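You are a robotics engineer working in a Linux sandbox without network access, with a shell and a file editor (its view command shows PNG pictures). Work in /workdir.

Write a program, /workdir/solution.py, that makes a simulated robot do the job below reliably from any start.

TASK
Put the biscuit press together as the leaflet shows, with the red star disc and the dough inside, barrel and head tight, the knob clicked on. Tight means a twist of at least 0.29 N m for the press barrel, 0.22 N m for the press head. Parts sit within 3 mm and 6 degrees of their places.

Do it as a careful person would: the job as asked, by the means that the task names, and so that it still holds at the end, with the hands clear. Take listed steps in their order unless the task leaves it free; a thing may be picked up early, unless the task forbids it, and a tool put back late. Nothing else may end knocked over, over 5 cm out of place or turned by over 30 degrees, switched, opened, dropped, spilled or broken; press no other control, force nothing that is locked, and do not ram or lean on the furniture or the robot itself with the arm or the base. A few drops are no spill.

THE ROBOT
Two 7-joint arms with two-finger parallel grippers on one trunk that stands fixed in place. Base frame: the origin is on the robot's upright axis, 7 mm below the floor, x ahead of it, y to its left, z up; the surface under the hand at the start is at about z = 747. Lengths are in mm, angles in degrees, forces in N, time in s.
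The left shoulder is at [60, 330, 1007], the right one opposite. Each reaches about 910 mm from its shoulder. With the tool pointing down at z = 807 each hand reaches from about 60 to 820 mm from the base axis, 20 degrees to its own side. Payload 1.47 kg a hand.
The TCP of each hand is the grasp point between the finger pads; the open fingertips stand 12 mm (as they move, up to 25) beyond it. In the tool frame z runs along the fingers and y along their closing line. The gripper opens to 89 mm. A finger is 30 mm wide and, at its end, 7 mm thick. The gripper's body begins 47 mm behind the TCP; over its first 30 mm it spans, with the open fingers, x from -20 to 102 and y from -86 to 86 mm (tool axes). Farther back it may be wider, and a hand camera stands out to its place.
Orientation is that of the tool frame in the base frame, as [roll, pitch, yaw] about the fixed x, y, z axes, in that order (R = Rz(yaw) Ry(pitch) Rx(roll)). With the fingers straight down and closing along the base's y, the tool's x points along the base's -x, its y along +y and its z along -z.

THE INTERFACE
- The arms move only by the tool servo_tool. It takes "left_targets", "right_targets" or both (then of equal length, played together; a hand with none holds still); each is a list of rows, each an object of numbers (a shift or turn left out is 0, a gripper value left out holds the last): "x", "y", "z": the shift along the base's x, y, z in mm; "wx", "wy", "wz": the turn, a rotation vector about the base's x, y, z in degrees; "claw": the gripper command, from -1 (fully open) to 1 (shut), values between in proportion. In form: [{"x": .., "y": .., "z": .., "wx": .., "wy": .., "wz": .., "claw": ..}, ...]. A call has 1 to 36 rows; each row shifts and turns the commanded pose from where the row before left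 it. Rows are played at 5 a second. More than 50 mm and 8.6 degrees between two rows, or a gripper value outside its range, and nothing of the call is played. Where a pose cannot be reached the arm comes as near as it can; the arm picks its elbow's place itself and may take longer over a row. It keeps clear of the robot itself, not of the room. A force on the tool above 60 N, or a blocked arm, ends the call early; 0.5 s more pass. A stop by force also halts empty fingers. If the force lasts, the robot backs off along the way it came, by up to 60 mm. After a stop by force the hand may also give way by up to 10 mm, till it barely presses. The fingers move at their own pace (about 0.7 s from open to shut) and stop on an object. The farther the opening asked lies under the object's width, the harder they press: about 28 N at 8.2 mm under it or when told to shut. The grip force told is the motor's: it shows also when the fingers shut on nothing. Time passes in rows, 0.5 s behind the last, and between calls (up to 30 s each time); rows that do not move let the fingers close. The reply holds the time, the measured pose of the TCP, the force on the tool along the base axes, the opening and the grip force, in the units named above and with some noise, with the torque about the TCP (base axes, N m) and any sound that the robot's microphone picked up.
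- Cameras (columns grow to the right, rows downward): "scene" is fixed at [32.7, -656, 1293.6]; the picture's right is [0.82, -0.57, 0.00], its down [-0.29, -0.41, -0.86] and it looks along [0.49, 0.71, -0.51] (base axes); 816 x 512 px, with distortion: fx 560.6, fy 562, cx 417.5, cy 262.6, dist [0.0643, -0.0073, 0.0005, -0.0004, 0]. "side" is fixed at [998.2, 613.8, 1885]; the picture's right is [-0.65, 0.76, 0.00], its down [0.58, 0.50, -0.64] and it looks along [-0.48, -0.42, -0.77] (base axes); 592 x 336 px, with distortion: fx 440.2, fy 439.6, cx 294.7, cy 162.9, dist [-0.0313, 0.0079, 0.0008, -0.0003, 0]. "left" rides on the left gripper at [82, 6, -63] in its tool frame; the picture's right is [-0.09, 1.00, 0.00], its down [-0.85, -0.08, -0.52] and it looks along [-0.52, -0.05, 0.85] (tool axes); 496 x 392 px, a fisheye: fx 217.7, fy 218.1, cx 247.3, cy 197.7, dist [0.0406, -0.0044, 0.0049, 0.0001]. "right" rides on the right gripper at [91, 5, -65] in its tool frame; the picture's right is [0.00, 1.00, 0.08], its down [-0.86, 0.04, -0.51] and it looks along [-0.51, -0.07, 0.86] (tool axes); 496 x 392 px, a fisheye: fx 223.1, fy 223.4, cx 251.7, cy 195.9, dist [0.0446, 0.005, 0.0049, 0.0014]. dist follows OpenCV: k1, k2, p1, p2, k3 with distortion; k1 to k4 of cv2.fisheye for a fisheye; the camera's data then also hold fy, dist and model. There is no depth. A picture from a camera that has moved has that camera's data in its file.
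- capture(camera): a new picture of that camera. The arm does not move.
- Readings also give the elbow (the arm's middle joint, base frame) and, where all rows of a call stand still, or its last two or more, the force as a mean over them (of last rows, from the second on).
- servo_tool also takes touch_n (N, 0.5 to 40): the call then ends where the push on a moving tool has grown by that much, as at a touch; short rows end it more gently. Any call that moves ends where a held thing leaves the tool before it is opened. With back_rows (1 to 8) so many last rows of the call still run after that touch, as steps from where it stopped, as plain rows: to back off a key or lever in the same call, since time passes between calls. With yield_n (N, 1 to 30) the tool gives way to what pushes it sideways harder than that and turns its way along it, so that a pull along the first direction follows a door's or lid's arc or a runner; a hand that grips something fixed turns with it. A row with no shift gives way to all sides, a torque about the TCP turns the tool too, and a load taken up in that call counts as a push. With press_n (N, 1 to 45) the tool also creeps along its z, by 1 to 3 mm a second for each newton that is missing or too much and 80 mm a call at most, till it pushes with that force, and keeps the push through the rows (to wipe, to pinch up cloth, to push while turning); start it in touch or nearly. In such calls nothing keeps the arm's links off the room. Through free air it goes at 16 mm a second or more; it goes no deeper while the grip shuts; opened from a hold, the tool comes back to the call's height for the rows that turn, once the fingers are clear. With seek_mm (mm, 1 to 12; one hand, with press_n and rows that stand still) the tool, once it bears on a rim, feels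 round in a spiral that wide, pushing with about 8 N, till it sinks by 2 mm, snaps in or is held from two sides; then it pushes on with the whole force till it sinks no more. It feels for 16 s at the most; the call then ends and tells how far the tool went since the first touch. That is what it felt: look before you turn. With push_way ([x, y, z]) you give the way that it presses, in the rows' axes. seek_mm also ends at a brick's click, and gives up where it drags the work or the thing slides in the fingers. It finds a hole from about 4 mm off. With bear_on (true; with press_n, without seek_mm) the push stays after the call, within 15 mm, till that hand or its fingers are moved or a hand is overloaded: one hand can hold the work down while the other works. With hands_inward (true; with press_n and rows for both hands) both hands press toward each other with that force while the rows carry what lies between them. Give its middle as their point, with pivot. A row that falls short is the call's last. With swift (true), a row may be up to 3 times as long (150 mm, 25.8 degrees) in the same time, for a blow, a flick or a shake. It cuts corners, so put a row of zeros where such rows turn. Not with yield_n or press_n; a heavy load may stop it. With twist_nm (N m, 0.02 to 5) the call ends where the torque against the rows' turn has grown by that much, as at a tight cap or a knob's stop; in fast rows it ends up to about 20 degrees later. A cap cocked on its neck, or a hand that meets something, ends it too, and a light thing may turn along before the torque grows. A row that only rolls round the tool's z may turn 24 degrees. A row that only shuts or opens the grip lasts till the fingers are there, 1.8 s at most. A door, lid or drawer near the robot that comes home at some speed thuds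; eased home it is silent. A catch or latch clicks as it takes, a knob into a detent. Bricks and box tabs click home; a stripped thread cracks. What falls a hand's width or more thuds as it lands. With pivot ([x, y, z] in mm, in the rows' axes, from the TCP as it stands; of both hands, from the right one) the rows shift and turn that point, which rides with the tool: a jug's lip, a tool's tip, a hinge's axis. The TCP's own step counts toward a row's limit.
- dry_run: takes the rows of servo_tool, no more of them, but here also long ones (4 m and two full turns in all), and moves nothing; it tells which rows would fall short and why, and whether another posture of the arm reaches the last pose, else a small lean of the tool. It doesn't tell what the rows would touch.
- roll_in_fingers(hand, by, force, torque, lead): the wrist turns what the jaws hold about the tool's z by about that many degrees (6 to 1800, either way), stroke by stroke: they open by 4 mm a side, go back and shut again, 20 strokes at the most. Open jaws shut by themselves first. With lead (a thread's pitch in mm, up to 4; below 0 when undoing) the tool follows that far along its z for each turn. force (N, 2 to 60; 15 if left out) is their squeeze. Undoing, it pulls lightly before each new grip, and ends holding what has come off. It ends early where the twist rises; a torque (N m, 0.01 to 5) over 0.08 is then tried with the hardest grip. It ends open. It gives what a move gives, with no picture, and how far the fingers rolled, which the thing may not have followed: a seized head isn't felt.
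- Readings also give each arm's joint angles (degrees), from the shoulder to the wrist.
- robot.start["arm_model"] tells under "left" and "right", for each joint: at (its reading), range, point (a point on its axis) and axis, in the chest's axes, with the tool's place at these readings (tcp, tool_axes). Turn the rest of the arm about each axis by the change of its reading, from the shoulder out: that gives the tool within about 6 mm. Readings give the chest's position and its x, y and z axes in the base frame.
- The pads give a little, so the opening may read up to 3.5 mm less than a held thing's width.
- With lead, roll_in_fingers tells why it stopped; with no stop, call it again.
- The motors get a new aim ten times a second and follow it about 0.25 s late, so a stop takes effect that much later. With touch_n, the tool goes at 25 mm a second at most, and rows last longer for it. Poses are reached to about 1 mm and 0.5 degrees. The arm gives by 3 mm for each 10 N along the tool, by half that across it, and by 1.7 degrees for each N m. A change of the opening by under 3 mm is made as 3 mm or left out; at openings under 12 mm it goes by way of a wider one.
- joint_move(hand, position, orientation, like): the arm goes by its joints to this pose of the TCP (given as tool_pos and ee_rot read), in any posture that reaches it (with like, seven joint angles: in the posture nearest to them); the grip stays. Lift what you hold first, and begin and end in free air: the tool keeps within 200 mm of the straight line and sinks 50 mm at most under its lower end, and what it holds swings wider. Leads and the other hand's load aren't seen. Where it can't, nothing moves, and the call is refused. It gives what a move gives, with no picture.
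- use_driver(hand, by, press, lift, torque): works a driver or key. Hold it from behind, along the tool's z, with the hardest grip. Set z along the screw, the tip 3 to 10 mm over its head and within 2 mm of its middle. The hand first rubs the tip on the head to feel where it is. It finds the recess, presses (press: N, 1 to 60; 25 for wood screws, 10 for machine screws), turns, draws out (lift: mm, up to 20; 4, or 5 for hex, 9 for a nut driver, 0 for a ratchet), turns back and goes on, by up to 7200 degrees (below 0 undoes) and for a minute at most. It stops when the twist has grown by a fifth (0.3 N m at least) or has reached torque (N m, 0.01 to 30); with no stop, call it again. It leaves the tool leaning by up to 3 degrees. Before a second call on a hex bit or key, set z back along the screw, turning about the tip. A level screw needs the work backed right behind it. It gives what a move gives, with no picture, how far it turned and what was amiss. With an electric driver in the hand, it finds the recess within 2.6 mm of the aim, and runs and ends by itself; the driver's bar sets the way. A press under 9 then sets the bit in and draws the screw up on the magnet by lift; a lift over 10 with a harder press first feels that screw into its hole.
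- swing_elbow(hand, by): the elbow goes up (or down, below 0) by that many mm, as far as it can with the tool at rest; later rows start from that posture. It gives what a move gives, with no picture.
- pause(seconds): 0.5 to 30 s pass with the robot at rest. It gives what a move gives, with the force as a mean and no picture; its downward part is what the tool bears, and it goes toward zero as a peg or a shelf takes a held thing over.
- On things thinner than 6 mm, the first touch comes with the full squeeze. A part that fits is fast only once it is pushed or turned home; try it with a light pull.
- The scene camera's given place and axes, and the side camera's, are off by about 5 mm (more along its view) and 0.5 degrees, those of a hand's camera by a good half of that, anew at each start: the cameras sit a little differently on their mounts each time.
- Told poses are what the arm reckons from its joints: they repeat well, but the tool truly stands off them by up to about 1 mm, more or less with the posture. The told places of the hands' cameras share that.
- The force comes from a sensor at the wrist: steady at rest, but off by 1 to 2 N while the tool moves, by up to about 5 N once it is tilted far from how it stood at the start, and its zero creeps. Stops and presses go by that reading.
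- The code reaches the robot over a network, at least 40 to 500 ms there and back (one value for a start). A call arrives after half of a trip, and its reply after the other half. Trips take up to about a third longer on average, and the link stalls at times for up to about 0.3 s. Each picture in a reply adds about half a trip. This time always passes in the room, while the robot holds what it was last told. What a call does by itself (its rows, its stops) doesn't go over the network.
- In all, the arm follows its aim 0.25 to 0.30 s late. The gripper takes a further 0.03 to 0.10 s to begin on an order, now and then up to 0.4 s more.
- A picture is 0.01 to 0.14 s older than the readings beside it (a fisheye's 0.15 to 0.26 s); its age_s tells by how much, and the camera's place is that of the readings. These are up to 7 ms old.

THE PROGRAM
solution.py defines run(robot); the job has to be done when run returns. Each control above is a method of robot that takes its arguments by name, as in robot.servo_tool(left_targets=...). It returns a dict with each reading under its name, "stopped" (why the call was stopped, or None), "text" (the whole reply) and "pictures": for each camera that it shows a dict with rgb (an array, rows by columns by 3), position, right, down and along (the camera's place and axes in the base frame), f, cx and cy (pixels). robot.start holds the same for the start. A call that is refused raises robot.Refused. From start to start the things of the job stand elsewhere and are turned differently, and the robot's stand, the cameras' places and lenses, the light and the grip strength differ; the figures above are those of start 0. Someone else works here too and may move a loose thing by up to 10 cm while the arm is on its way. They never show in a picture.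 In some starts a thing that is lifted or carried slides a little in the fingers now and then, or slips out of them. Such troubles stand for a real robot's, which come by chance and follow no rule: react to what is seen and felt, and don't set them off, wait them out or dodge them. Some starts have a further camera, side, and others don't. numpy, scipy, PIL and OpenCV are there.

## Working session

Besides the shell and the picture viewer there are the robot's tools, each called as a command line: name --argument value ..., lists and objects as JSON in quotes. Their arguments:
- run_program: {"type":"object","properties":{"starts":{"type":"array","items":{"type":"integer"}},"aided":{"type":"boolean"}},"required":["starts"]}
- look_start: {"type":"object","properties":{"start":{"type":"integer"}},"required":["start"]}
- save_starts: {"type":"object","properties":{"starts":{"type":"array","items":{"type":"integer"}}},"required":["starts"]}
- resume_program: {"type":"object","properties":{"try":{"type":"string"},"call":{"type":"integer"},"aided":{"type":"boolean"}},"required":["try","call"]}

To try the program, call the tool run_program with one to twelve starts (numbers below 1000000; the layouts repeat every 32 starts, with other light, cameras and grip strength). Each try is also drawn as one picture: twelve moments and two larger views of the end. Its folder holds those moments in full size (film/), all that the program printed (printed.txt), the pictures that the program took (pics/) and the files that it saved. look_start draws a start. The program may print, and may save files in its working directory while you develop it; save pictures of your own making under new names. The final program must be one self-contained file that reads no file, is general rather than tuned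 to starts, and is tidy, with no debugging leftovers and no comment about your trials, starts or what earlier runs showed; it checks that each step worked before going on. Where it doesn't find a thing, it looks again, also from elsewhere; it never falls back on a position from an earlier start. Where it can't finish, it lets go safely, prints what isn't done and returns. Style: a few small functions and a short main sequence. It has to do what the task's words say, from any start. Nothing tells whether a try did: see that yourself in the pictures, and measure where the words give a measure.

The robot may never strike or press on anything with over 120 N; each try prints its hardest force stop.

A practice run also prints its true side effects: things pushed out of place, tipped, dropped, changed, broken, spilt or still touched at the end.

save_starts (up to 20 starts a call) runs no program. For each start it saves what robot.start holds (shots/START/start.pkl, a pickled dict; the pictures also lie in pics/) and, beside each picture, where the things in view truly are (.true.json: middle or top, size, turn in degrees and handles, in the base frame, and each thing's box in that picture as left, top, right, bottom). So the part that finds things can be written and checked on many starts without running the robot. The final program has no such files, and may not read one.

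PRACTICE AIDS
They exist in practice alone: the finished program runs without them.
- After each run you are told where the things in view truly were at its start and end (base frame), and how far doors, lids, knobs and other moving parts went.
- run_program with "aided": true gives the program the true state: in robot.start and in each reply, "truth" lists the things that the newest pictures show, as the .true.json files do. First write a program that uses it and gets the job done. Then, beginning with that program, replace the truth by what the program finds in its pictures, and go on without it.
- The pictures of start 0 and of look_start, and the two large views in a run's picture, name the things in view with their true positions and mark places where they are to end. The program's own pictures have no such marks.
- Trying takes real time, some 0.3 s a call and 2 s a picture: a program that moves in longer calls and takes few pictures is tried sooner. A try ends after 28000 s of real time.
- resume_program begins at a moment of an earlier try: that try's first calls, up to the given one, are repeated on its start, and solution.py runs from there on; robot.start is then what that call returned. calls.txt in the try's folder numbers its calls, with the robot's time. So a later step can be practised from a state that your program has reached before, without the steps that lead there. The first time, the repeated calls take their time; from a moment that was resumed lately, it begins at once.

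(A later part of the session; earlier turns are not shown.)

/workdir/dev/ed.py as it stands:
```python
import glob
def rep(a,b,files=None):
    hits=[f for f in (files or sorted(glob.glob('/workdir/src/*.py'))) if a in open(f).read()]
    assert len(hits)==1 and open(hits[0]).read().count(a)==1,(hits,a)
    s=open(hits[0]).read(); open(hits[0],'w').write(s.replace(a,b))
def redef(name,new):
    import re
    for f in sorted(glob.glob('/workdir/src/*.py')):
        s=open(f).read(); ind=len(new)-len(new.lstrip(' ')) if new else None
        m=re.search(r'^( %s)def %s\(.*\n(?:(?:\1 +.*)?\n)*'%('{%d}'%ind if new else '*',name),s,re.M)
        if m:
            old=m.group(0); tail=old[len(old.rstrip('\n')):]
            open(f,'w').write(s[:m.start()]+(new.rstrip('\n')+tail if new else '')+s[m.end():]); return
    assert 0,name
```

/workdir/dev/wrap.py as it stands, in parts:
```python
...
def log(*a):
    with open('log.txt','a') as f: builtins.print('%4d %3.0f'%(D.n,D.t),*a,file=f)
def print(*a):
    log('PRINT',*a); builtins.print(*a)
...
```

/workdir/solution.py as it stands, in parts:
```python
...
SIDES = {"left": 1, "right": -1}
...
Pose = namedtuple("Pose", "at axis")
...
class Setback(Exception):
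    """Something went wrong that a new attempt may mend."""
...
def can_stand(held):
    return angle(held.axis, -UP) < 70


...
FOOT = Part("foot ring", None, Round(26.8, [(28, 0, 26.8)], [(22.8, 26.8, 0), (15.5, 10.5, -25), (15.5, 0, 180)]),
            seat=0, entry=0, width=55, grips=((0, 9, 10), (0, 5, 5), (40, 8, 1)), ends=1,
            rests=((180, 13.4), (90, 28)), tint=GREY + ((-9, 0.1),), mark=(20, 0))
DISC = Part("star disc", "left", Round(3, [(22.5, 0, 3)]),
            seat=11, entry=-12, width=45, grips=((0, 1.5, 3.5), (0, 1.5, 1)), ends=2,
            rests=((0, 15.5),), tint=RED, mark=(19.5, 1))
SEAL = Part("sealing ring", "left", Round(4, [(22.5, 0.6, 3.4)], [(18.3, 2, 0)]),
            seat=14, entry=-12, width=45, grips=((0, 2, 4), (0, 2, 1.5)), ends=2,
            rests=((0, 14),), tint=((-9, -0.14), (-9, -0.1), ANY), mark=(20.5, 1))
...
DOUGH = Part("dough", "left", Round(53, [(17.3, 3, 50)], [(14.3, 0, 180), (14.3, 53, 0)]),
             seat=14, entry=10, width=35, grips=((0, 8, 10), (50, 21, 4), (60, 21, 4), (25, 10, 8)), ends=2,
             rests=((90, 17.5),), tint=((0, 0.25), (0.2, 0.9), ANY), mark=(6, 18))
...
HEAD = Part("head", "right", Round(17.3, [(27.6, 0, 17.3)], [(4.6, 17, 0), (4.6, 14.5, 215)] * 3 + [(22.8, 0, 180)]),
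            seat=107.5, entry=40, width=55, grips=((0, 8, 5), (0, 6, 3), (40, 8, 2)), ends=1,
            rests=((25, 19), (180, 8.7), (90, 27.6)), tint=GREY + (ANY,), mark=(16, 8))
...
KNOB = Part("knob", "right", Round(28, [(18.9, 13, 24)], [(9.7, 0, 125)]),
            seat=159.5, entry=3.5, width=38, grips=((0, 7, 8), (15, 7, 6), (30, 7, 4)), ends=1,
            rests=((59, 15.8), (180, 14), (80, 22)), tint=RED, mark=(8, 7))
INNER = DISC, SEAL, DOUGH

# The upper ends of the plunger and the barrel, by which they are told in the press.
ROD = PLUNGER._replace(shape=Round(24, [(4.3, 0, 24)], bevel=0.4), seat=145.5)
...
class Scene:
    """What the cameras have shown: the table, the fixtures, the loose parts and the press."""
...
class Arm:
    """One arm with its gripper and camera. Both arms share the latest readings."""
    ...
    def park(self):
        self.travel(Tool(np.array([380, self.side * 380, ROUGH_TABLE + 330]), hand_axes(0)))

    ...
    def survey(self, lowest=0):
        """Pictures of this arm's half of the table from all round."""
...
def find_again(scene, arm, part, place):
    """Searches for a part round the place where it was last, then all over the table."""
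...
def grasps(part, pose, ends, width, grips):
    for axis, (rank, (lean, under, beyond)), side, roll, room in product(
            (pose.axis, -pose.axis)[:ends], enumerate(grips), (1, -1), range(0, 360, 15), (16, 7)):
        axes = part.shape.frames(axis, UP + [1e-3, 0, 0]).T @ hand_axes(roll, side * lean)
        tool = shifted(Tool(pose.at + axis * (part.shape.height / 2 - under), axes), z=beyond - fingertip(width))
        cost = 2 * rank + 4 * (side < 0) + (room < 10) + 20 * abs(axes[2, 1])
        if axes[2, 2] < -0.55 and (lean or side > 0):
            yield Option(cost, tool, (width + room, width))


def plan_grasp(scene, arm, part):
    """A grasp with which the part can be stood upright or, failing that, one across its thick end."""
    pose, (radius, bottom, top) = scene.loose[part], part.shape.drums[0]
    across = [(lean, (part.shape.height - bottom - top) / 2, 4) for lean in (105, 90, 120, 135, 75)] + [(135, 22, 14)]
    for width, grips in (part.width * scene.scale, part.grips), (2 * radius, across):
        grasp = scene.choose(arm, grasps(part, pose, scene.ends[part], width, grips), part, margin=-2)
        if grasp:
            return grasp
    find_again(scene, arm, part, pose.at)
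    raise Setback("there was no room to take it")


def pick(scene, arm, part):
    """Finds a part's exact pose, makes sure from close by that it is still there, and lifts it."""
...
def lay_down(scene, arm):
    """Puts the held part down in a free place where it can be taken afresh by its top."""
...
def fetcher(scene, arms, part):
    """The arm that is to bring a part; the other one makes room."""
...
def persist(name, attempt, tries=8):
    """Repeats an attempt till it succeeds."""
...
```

run_program --starts '[66,93,84,71,74,57]' --aided true

```text
start 66: the program ran to its end; ended at 1154 s after 678 calls; force stops 0; side effects: none; picture: runs/054_start66/film.png
truly, at the start (base frame, mm): press foot ring middle [482.0, 7.0, 758.0], turned 56.0 degrees; star disc middle [284.0, 335.0, 773.0], turned 63.0 degrees; sealing ring middle [360.0, 285.0, 772.0], turned 103.0 degrees; dough log middle [384.0, 148.0, 771.0], turned -137.0 degrees; plunger middle [547.0, -324.0, 813.0], turned 106.0 degrees; stop collar middle [457.0, -430.0, 752.0], turned -70.0 degrees; press barrel middle [472.0, 402.0, 782.0], turned -158.0 degrees; press head middle [462.0, -307.0, 769.0], turned 132.0 degrees; plunger knob middle [366.0, -206.0, 759.0], turned -39.0 degrees; disc stand middle [366.0, 328.0, 758.0], turned -95.0 degrees; diamond disc middle [278.0, 278.0, 773.0], turned -95.0 degrees; biscuit press leaflet middle [702.0, -42.0, 877.0], turned -94.0 degrees; flower disc middle [288.0, 392.0, 773.0], turned -95.0 degrees; plunger stand middle [418.0, -323.0, 757.0], turned -71.0 degrees
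truly, at the end (base frame, mm): press foot ring middle [483.0, -8.0, 758.0], turned 54.0 degrees; star disc middle [483.0, -7.0, 758.0], turned 62.0 degrees; sealing ring middle [483.0, -7.0, 761.0], turned 83.0 degrees; dough log middle [483.0, -6.0, 786.0], turned -140.0 degrees; plunger middle [482.0, -8.0, 866.0], turned 107.0 degrees; stop collar middle [482.0, -8.0, 881.0], turned -74.0 degrees; press barrel middle [483.0, -8.0, 815.0], turned 150.0 degrees; press head middle [483.0, -8.0, 865.0], turned -162.0 degrees; plunger knob middle [482.0, -8.0, 923.0], turned -41.0 degrees; flower disc middle [288.0, 392.0, 773.0], turned -95.0 degrees; disc stand middle [366.0, 328.0, 758.0], turned -95.0 degrees; plunger stand middle [418.0, -323.0, 757.0], turned -71.0 degrees; diamond disc middle [278.0, 278.0, 773.0], turned -95.0 degrees
The barrel took a twist of 0.54 N m.
set the head on: it was not where it had been
The head took a twist of 0.37 N m.
The press is put together.

start 93: the program ran to its end; ended at 1336 s after 727 calls; force stops 0; side effects: none; picture: runs/054_start93/film.png
truly, at the start (base frame, mm): press foot ring middle [444.0, -143.0, 753.0], turned -59.0 degrees; star disc middle [360.0, 225.0, 770.0], turned 89.0 degrees; sealing ring middle [442.0, 158.0, 769.0], turned 61.0 degrees; dough log middle [436.0, 294.0, 782.0], turned -20.0 degrees; plunger middle [563.0, -218.0, 807.0], turned 107.0 degrees; stop collar middle [633.0, -352.0, 763.0], turned 93.0 degrees; press barrel middle [502.0, 131.0, 778.0], turned 24.0 degrees; press head middle [526.0, -328.0, 764.0], turned 49.0 degrees; plunger knob middle [462.0, -250.0, 769.0], turned -80.0 degrees; plunger stand middle [521.0, -302.0, 752.0],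 turned -88.0 degrees; diamond disc middle [355.0, 162.0, 770.0], turned -99.0 degrees; disc stand middle [451.0, 207.0, 754.0], turned -99.0 degrees; flower disc middle [374.0, 281.0, 770.0], turned -99.0 degrees; biscuit press leaflet middle [771.0, 36.0, 872.0], turned -81.0 degrees
truly, at the end (base frame, mm): press foot ring middle [425.0, -15.0, 753.0], turned -48.0 degrees; star disc middle [425.0, -15.0, 753.0], turned 86.0 degrees; sealing ring middle [424.0, -15.0, 756.0], turned 103.0 degrees; dough log middle [423.0, -15.0, 781.0], turned -24.0 degrees; plunger middle [424.0, -14.0, 859.0], turned 108.0 degrees; stop collar middle [424.0, -15.0, 874.0], turned 92.0 degrees; press barrel middle [425.0, -15.0, 809.0], turned -49.0 degrees; press head middle [425.0, -15.0, 858.0], turned -72.0 degrees; plunger knob middle [424.0, -14.0, 915.0], turned -81.0 degrees; flower disc middle [377.0, 277.0, 770.0], turned -99.0 degrees; plunger stand middle [521.0, -302.0, 752.0], turned -88.0 degrees; diamond disc middle [358.0, 159.0, 770.0], turned -99.0 degrees; disc stand middle [453.0, 205.0, 754.0], turned -99.0 degrees
stand the foot ring up: it was not where it had been
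The barrel took a twist of 0.76 N m.
The head took a twist of 0.34 N m.
The press is put together.

start 84: the program ran to its end; ended at 1261 s after 625 calls; force stops 0; side effects: none; picture: runs/054_start84/film.png
truly, at the start (base frame, mm): press foot ring middle [531.0, 170.0, 756.0], turned 99.0 degrees; star disc middle [430.0, 431.0, 774.0], turned 78.0 degrees; sealing ring middle [520.0, 417.0, 772.0], turned -72.0 degrees; dough log middle [392.0, 297.0, 768.0], turned -59.0 degrees; plunger middle [505.0, -109.0, 808.0], turned 96.0 degrees; stop collar middle [664.0, -130.0, 750.0], turned 40.0 degrees; press barrel middle [509.0, 315.0, 764.0], turned -164.0 degrees; press head middle [346.0, -163.0, 766.0], turned -139.0 degrees; plunger knob middle [604.0, -315.0, 756.0], turned -91.0 degrees; diamond disc middle [445.0, 377.0, 774.0], turned -72.0 degrees; plunger stand middle [474.0, -168.0, 755.0], turned -87.0 degrees; flower disc middle [409.0, 485.0, 774.0], turned -72.0 degrees; disc stand middle [510.0, 458.0, 757.0], turned -72.0 degrees
truly, at the end (base frame, mm): press foot ring middle [432.0, -2.0, 756.0], turned 102.0 degrees; star disc middle [432.0, -3.0, 755.0], turned 65.0 degrees; sealing ring middle [433.0, -3.0, 758.0], turned -90.0 degrees; dough log middle [432.0, -3.0, 783.0], turned -56.0 degrees; plunger middle [432.0, -3.0, 859.0], turned 85.0 degrees; stop collar middle [432.0, -2.0, 874.0], turned 32.0 degrees; press barrel middle [432.0, -2.0, 810.0], turned 125.0 degrees; press head middle [432.0, -2.0, 857.0], turned -85.0 degrees; plunger knob middle [603.0, -315.0, 756.0], turned -90.0 degrees; diamond disc middle [445.0, 377.0, 774.0], turned -72.0 degrees; flower disc middle [409.0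, 485.0, 774.0], turned -72.0 degrees; disc stand middle [510.0, 458.0, 757.0], turned -72.0 degrees; plunger stand middle [474.0, -168.0, 755.0], turned -87.0 degrees
The barrel took a twist of 0.47 N m.
The head took a twist of 0.45 N m.
Stopped, as there is no free place for the knob. Not done: set the knob on, click the knob on, check the press.

start 71: the program ran to its end; ended at 1029 s after 667 calls; force stops 0; side effects: none; picture: runs/054_start71/film.png
truly, at the start (base frame, mm): press foot ring middle [566.0, -28.0, 757.0], turned -1.0 degrees; star disc middle [405.0, 265.0, 775.0], turned -112.0 degrees; sealing ring middle [484.0, 212.0, 774.0], turned 97.0 degrees; dough log middle [527.0, 124.0, 770.0], turned 60.0 degrees; plunger middle [293.0, -232.0, 794.0], turned -93.0 degrees; stop collar middle [482.0, -250.0, 767.0], turned 78.0 degrees; press barrel middle [600.0, 373.0, 775.0], turned 34.0 degrees; press head middle [317.0, -431.0, 753.0], turned -119.0 degrees; plunger knob middle [538.0, -274.0, 773.0], turned -111.0 degrees; plunger stand middle [449.0, -291.0, 756.0], turned -83.0 degrees; diamond disc middle [396.0, 210.0, 775.0], turned -94.0 degrees; disc stand middle [488.0, 261.0, 759.0], turned -94.0 degrees; flower disc middle [404.0, 323.0, 775.0], turned -94.0 degrees; biscuit press leaflet middle [762.0, -166.0, 877.0], turned -88.0 degrees
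truly, at the end (base frame, mm): press foot ring middle [435.0, 2.0, 757.0], turned -1.0 degrees; star disc middle [435.0, 1.0, 757.0], turned -114.0 degrees; sealing ring middle [435.0, 1.0, 760.0], turned 81.0 degrees; dough log middle [435.0, 1.0, 784.0], turned 52.0 degrees; plunger middle [435.0, 1.0, 859.0], turned -93.0 degrees; stop collar middle [435.0, 1.0, 873.0], turned 57.0 degrees; press barrel middle [435.0, 2.0, 811.0], turned 165.0 degrees; press head middle [435.0, 2.0, 858.0], turned -1.0 degrees; plunger knob middle [435.0, 1.0, 912.0], turned -111.0 degrees; flower disc middle [404.0, 323.0, 775.0], turned -94.0 degrees; plunger stand middle [449.0, -291.0, 756.0], turned -83.0 degrees; diamond disc middle [396.0, 210.0, 775.0], turned -94.0 degrees; disc stand middle [488.0, 261.0, 759.0], turned -94.0 degrees
The barrel took a twist of 0.50 N m.
The head took a twist of 0.37 N m.
The press is put together.

start 74: the program ran to its end; ended at 1227 s after 727 calls; force stops 0; side effects: none; picture: runs/054_start74/film.png
truly, at the start (base frame, mm): press foot ring middle [637.0, 92.0, 751.0], turned 151.0 degrees; star disc middle [512.0, 343.0, 768.0], turned 61.0 degrees; sealing ring middle [571.0, 270.0, 767.0], turned -111.0 degrees; dough log middle [471.0, 170.0, 764.0], turned -91.0 degrees; plunger middle [770.0, -184.0, 788.0], turned -122.0 degrees; stop collar middle [542.0, -413.0, 745.0], turned 167.0 degrees; press barrel middle [650.0, 226.0, 776.0], turned 89.0 degrees; press head middle [477.0, -249.0, 746.0], turned -171.0 degrees; plunger knob middle [771.0, -334.0, 767.0], turned 74.0 degrees; diamond disc middle [489.0, 289.0, 768.0], turned -108.0 degrees; plunger stand middle [684.0, -274.0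, 750.0], turned -113.0 degrees; disc stand middle [591.0, 318.0, 752.0], turned -108.0 degrees; flower disc middle [526.0, 401.0, 768.0], turned -108.0 degrees
truly, at the end (base frame, mm): press foot ring middle [576.0, -10.0, 751.0], turned 144.0 degrees; star disc middle [575.0, -9.0, 751.0], turned 51.0 degrees; sealing ring middle [575.0, -9.0, 754.0], turned -156.0 degrees; dough log middle [574.0, -9.0, 778.0], turned -107.0 degrees; plunger middle [575.0, -10.0, 855.0], turned -109.0 degrees; stop collar middle [575.0, -10.0, 870.0], turned 163.0 degrees; press barrel middle [576.0, -10.0, 806.0], turned 138.0 degrees; press head middle [576.0, -10.0, 854.0], turned -58.0 degrees; plunger knob middle [575.0, -10.0, 909.0], turned 72.0 degrees; diamond disc middle [489.0, 289.0, 768.0], turned -108.0 degrees; flower disc middle [526.0, 401.0, 768.0], turned -108.0 degrees; disc stand middle [591.0, 318.0, 752.0], turned -108.0 degrees
set the barrel on: its other end has to go down
The barrel took a twist of 0.50 N m.
The head took a twist of 0.37 N m.
The press is put together.

start 57: the program ran to its end; ended at 1348 s after 703 calls; force stops 0; side effects: none; picture: runs/054_start57/film.png
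truly, at the start (base frame, mm): press foot ring middle [407.0, -39.0, 757.0], turned 74.0 degrees; star disc middle [456.0, 386.0, 774.0], turned 40.0 degrees; sealing ring middle [524.0, 317.0, 773.0], turned -104.0 degrees; dough log middle [611.0, 390.0, 785.0], turned -144.0 degrees; plunger middle [440.0, -265.0, 808.0], turned 130.0 degrees; stop collar middle [632.0, -355.0, 752.0], turned -52.0 degrees; press barrel middle [708.0, 378.0, 775.0], turned -68.0 degrees; press head middle [594.0, -238.0, 767.0], turned -6.0 degrees; plunger knob middle [370.0, -310.0, 773.0], turned 30.0 degrees; plunger stand middle [502.0, -261.0, 756.0], turned -101.0 degrees; diamond disc middle [442.0, 327.0, 774.0], turned -104.0 degrees; flower disc middle [469.0, 439.0, 774.0], turned -104.0 degrees; disc stand middle [540.0, 363.0, 759.0], turned -104.0 degrees
truly, at the end (base frame, mm): press foot ring middle [407.0, -51.0, 757.0], turned 70.0 degrees; star disc middle [407.0, -52.0, 757.0], turned 31.0 degrees; sealing ring middle [407.0, -52.0, 760.0], turned -112.0 degrees; dough log middle [406.0, -52.0, 784.0], turned -134.0 degrees; plunger middle [406.0, -50.0, 859.0], turned 130.0 degrees; stop collar middle [405.0, -51.0, 873.0], turned -94.0 degrees; press barrel middle [407.0, -51.0, 811.0], turned 130.0 degrees; press head middle [407.0, -51.0, 857.0], turned 62.0 degrees; plunger knob middle [406.0, -50.0, 912.0], turned 34.0 degrees; diamond disc middle [442.0, 327.0, 774.0], turned -104.0 degrees; flower disc middle [469.0, 439.0, 774.0], turned -104.0 degrees; disc stand middle [540.0, 363.0, 759.0], turned -104.0 degrees; plunger stand middle [502.0, -261.0, 756.0], turned -101.0 degrees
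set the barrel on: its other end has to go down
The barrel took a twist of 0.45 N m.
The head took a twist of 0.36 N m.
The press is put together.
```

```bash
cd /workdir && tail -32 runs/054_start84/log.txt | cut -c1-260; grep -n "knob" runs/054_start84/log.txt | head -3; grep -n "knob" runs/047_start52/log.txt | cut -c1-200; grep -A3 "see pick knob" runs/047_start52/log.txt | cut -c1-260
```

```text
 534 1053 PRINT The head took a twist of 0.45 N m.
 534 1053   choose plan_grasp cost 0.7 [ 664.  -129.2  770.2] x [ 0.9 -0.3  0. ] z [ 0. -0. -1.] [36.6 20.6] gaps [ 3.8 29.7 30. ]
 542 1066   see pick collar s 0.93 oc 0.00 d [ 0.1 -0.6  1.1] err [ 0.6  0.  -0.3] tilt 0/0
 542 1066   choose plan_grasp cost 0.0 [ 664.6 -130.   771.3] x [ 0.3 -1.   0. ] z [ 0.  0. -1.] [36.6 20.6] gaps [ 5.3 19.3 26.3]
 549 1079   see pick collar s 0.91 oc 0.00 d [-1.2  0.2 -0.5] err [-0.6  0.3 -0.9] tilt 0/0
 550 1084   feel False  short [ 0.3 -0.6 -0.7]
 551 1086   grip True 20.6 20.7 28.0
 552 1088   choose hover cost -0.5 [429.4  -4.5 935.4] x [ 0.3 -1.   0. ] z [ 0. -0. -1.] [33.7] gaps [30. 30. 30.]
 558 1098   press hover 2 0.27 d [0.6 0.7] err [-0.1  0.9] rod [0. 0.] 0
 561 1103   see check_hold collar s 1.00 oc 0.00 d [-1.6  0.7 -0.7] err [-1.1  0.1 -1. ] tilt 0/0
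 561 1103   press hover 1 0.20 d [-0.4 -0.5] err [-0.6  0.4] rod [0. 0.] 0
 562 1110   feel True  short [0.4 0.6 7.3] held err [ 0.3  0.5 -0.8] 1
 571 1123   press is_seated 2 0.26 d [1.1 1.3] err [-1.   0.2] rod [-1.  0.] 0
 571 1123   see is_seated collar s 0.51 oc 0.00 d [-1.7 -0.7  1.3] err [-0.7  0.5 -1.8] tilt 0/0
 579 1136   press take_top 2 0.26 d [ 0.9 -0.1] err [-0.1  0.1] rod [-1.  0.] 0
 582 1141   press take_top 1 0.28 d [-2.2 -0.9] err [-2.3 -0.8] rod [-1.  0.] 0
 584 1147   feel False  short [ 0.3  0.4 -0.4]
 585 1148   grip True 8.4 8.6 27.8
 585 1148   choose hold_rod cost -1.0 [430.1   7.9 899.2] x [-0.   0.2 -1. ] z [ 0.2 -1.  -0.2] [30] gaps [30. 30. 30.]
 592 1164   feel False  short [ 0.3 -0.7  0.8]
 593 1166   grip True 8.4 8.6 27.6
 596 1171   choose plan_grasp cost 12.7 [ 609.  -318.2  770.1] x [-0.6  0.4  0.7] z [-0.6  0.4 -0.7] [53. 37.] gaps [ 1.1 17.7 30. ]
 599 1179      servo right [600.1, -310.1, 978.8] F [0.2, 0.5, -0.4]  {'right hand out of reach, approached as far as the arm can': 'row 3 (row 3: the arm is stretched; short by 36.0 mm and 0.0 degrees)'}
 602 1183      servo right [600.0, -312.4, 976.8] F [0.2, 0.4, -0.3]  {'right hand out of reach, approached as far as the arm can': 'row 1 (row 1: the arm is stretched; short by 41.0 mm and 0.0 degrees)'}
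 604 1184   see pick knob s 0.57 oc 0.00 d [-1.2  0.7  7.4] err [-1.5  1.1  5.5] tilt 180/180
 604 1184   choose plan_grasp cost 7.1 [ 606.3 -327.8  771.5] x [-0.2  0.7  0.7] z [-0.2  0.7 -0.7] [53. 37.] gaps [ 2.8 30.  30. ]
 611 1196   see pick knob s 0.85 oc 0.00 d [ 1.8 -0.1 -3.8] err [0.4 1.  1.7] tilt 180/180
 612 1202   feel False  short [-0.7  0.2 -0.7]
 613 1204   grip True 37.0 37.4 27.9
 614 1206 PRINT Stopped, as there is no free place for the knob. Not done: set the knob on, click the knob on, check the press.
 616 1241   feel True  short [0.8 0.5 8.5] held err [-0.2  1.5  6. ] 179
 625 1260 END real 1941
3:  54  98     knob [ 603.7 -314.6  754. ] [-0.3  0.4 -2. ] tilt 177/180
184: 604 1184   see pick knob s 0.57 oc 0.00 d [-1.2  0.7  7.4] err [-1.5  1.1  5.5] tilt 180/180
186: 611 1196   see pick knob s 0.85 oc 0.00 d [ 1.8 -0.1 -3.8] err [0.4 1.  1.7] tilt 180/180
3:  54  76     knob [ 597.1 -283.8  758.3] [-0.9 -0.8  0.3] tilt 62/60
189: 670 1021   see pick knob s 0.96 oc 0.00 d [1.7 1.  0.1] err [0.8 0.2 0.4] tilt 65/60
191: 676 1028   see pick knob s 0.86 oc 0.00 d [ 0.  -0.9  1.9] err [ 0.8 -0.7  2.3] tilt 64/60
196: 690 1052   see check_hold knob s 0.81 oc 0.00 d [ 0.1 -3.9  1.9] err [-0.3 -4.3  2.4] tilt 3/8
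227: 729 1115 PRINT set the knob on: it did not go in
229: 737 1124   see pick knob s 0.95 oc 0.00 d [-0.5  3.4 -4.1] err [-1.2 -0.8 -0.3] tilt 0/0
231: 742 1130   see pick knob s 0.93 oc 0.00 d [ 0.1  0.5 -0.1] err [-1.1 -0.3 -0.4] tilt 0/0
236: 755 1151   see check_hold knob s 0.68 oc 0.00 d [-1.   0.5  0.1] err [-0.9 -0.1  0.4] tilt 0/0
240: 765 1164   see is_seated knob s 0.87 oc 0.00 d [-0.2 -1.   2.3] err [-1.3 -0.2 -0.3] tilt 0/0
258: 808 1227   see is_seated knob s 0.89 oc 0.00 d [-0.5  0.2  1.1] err [-0.9  0.1 -0.6] tilt 0/0
 670 1021   see pick knob s 0.96 oc 0.00 d [1.7 1.  0.1] err [0.8 0.2 0.4] tilt 65/60
 670 1021   choose plan_grasp cost 2.3 [ 599.2 -303.   773. ] x [-0.   0.6  0.8] z [-0.   0.8 -0.6] [53.2 37.2] gaps [ 4.5 25.1 30. ]
 676 1028   see pick knob s 0.86 oc 0.00 d [ 0.  -0.9  1.9] err [ 0.8 -0.7  2.3] tilt 64/60
 677 1032   feel False  short [0.8 1.3 0.6]
 678 1033   grip True 37.2 37.5 28.6
 679 1035   choose hover cost -0.7 [433.2 -10.7 982.7] x [ 0.2 -0.9 -0.3] z [-0.1  0.3 -1. ] [50.5] gaps [30. 30. 30.]
--
 737 1124   see pick knob s 0.95 oc 0.00 d [-0.5  3.4 -4.1] err [-1.2 -0.8 -0.3] tilt 0/0
 737 1124   choose plan_grasp cost -0.5 [ 539.8 -305.8  778.8] x [ 0.3 -1.   0. ] z [ 0.  0. -1.] [53.2 37.2] gaps [13.1 25.4 30. ]
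 742 1130   see pick knob s 0.93 oc 0.00 d [ 0.1  0.5 -0.1] err [-1.1 -0.3 -0.4] tilt 0/0
 743 1134   feel False  short [ 0.4  0.4 -0.2]
 744 1136   grip True 37.2 38.1 27.9
 745 1138   choose hover cost -0.5 [431.1  -3.3 982.1] x [ 0.3 -1.   0. ] z [ 0. -0. -1.] [51.1] gaps [30. 30. 30.]
```

```bash
cd /workdir && cd dev && cat > p10.py <<'E'
from ed import *
rep("        if axes[2, 2] < -0.55 and (lean or side > 0):","        if axes[2, 2] < -0.55 and (lean or side > 0) and side * lean < 130:")
rep("""    across = [(lean, (part.shape.height - bottom - top) / 2, 4) for lean in (105, 90, 120, 135, 75)] + [(135, 22, 14)]
    for width, grips in (part.width * scene.scale, part.grips), (2 * radius, across):
""","""    across = tuple((lean, (part.shape.height - bottom - top) / 2, 4) for lean in (105, 90, 125, 75, 140))
    for width, grips in (part.width * scene.scale, part.grips), (2 * radius, across + OVERTURNED_GRIPS):
""")
rep("INNER = DISC, SEAL, DOUGH\n","INNER = DISC, SEAL, DOUGH\nOVERTURNED_GRIPS = (125, 21, 12), (140, 22, 14)\n")
E
python p10.py && cat > b6.py <<'E'

def right_up(scene, arms, part):
    arm = fetcher(scene, arms, part)
    if not arm.part:
        pick(scene, arm, part)
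    ok = can_stand(arm.held)
    lay_down(scene, arm)
    if not ok: raise Setback("laid down")
def _run(robot):
    readings = dict(robot.start)
    arms = {hand: Arm(robot, hand, readings) for hand in SIDES}
    left, right = arms.values()
    left.other, right.other = right, left
    right.park()
    scene = Scene(left.survey() + right.survey())
    for part in KNOB, HEAD, FOOT:
        for k in range(2):
            at, axis = scene.loose[part]
            if k == 0:
                if axis[2] < 0.9: continue
                scene.loose[part] = Pose(at, -axis)
                if part is KNOB: scene.loose[part] = Pose(at, axis); break
            log('=====', part.name, k)
            try: persist(part.name, lambda: right_up(scene, arms, part), 5)
            except Unfinished as e: print(e)
            arm = fetcher(scene, arms, part)
            find_again(scene, arm, part, scene.loose[part].at)
E
cd .. && cat src/*.py dev/wrap.py dev/b6.py > solution.py && python -c "import solution"
```

```text
(no output)
```

run_program --starts '[84,66]' --aided true

```text
start 84: the program ran to its end; ended at 170 s after 75 calls; force stops 0; side effects: none; picture: runs/055_start84/film.png
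truly, at the start (base frame, mm): press foot ring middle [531.0, 170.0, 756.0], turned 99.0 degrees; star disc middle [430.0, 431.0, 774.0], turned 78.0 degrees; sealing ring middle [520.0, 417.0, 772.0], turned -72.0 degrees; dough log middle [392.0, 297.0, 768.0], turned -59.0 degrees; plunger middle [505.0, -109.0, 808.0], turned 96.0 degrees; stop collar middle [664.0, -130.0, 750.0], turned 40.0 degrees; press barrel middle [509.0, 315.0, 764.0], turned -164.0 degrees; press head middle [346.0, -163.0, 766.0], turned -139.0 degrees; plunger knob middle [604.0, -315.0, 756.0], turned -91.0 degrees; diamond disc middle [445.0, 377.0, 774.0], turned -72.0 degrees; plunger stand middle [474.0, -168.0, 755.0], turned -87.0 degrees; flower disc middle [409.0, 485.0, 774.0], turned -72.0 degrees; disc stand middle [510.0, 458.0, 757.0], turned -72.0 degrees
truly, at the end (base frame, mm): press foot ring middle [531.0, 170.0, 756.0], turned 99.0 degrees; star disc middle [430.0, 431.0, 774.0], turned 78.0 degrees; sealing ring middle [520.0, 417.0, 772.0], turned -72.0 degrees; dough log middle [392.0, 297.0, 768.0], turned -59.0 degrees; plunger middle [505.0, -109.0, 808.0], turned 96.0 degrees; stop collar middle [664.0, -130.0, 750.0], turned 40.0 degrees; press barrel middle [509.0, 315.0, 764.0], turned -164.0 degrees; press head middle [346.0, -163.0, 766.0], turned -139.0 degrees; plunger knob middle [563.0, -381.0, 756.0], turned 71.0 degrees; plunger stand middle [474.0, -168.0, 755.0], turned -87.0 degrees; diamond disc middle [445.0, 377.0, 774.0], turned -72.0 degrees; flower disc middle [409.0, 485.0, 774.0], turned -72.0 degrees; disc stand middle [510.0, 458.0, 757.0], turned -72.0 degrees
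knob: it slipped from the fingers
CRASH KeyError: Part(name='knob', hand='right', shape=<<run_path>.Round object at 0x7fda44d24b50>, seat=159.5, entry=3.5, width=38, grips=((0, 7, 8), (15, 7, 6), (30, 7, 4)), ends=1, rests=((59, 15.8), (180, 14), (80, 22)), tint=((0.5, 9), (-9, 9), (-9, 9)), mark=(8, 7))

start 66: the program ran to its end; ended at 1342 s after 747 calls; force stops 0; side effects: none; picture: runs/055_start66/film.png
truly, at the start (base frame, mm): press foot ring middle [482.0, 7.0, 758.0], turned 56.0 degrees; star disc middle [284.0, 335.0, 773.0], turned 63.0 degrees; sealing ring middle [360.0, 285.0, 772.0], turned 103.0 degrees; dough log middle [384.0, 148.0, 771.0], turned -137.0 degrees; plunger middle [547.0, -324.0, 813.0], turned 106.0 degrees; stop collar middle [457.0, -430.0, 752.0], turned -70.0 degrees; press barrel middle [472.0, 402.0, 782.0], turned -158.0 degrees; press head middle [462.0, -307.0, 769.0], turned 132.0 degrees; plunger knob middle [366.0, -206.0, 759.0], turned -39.0 degrees; disc stand middle [366.0, 328.0, 758.0], turned -95.0 degrees; diamond disc middle [278.0, 278.0, 773.0], turned -95.0 degrees; biscuit press leaflet middle [702.0, -42.0, 877.0], turned -94.0 degrees; flower disc middle [288.0, 392.0, 773.0], turned -95.0 degrees; plunger stand middle [418.0, -323.0, 757.0], turned -71.0 degrees
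truly, at the end (base frame, mm): press foot ring middle [539.0, 239.0, 758.0], turned 14.0 degrees; star disc middle [284.0, 335.0, 773.0], turned 63.0 degrees; sealing ring middle [360.0, 285.0, 772.0], turned 103.0 degrees; dough log middle [384.0, 148.0, 771.0], turned -137.0 degrees; plunger middle [547.0, -324.0, 813.0], turned 106.0 degrees; stop collar middle [457.0, -430.0, 752.0], turned -70.0 degrees; press barrel middle [472.0, 402.0, 782.0], turned -158.0 degrees; press head middle [578.0, -121.0, 773.0], turned -149.0 degrees; plunger knob middle [366.0, -206.0, 759.0], turned -39.0 degrees; disc stand middle [366.0, 328.0, 758.0], turned -95.0 degrees; diamond disc middle [278.0, 278.0, 773.0], turned -95.0 degrees; flower disc middle [288.0, 392.0, 773.0], turned -95.0 degrees; plunger stand middle [418.0, -323.0, 757.0], turned -71.0 degrees; biscuit press leaflet middle [702.0, -42.0, 877.0], turned -94.0 degrees
head: laid down
head: laid down
head: it was not where it had been
head: laid down
head: it was not where it had been
5 attempts failed
head: it was not where it had been
head: it was not where it had been
head: it was not where it had been
head: it was not where it had been
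head: it was not where it had been
5 attempts failed
foot ring: there was no room to take it
```

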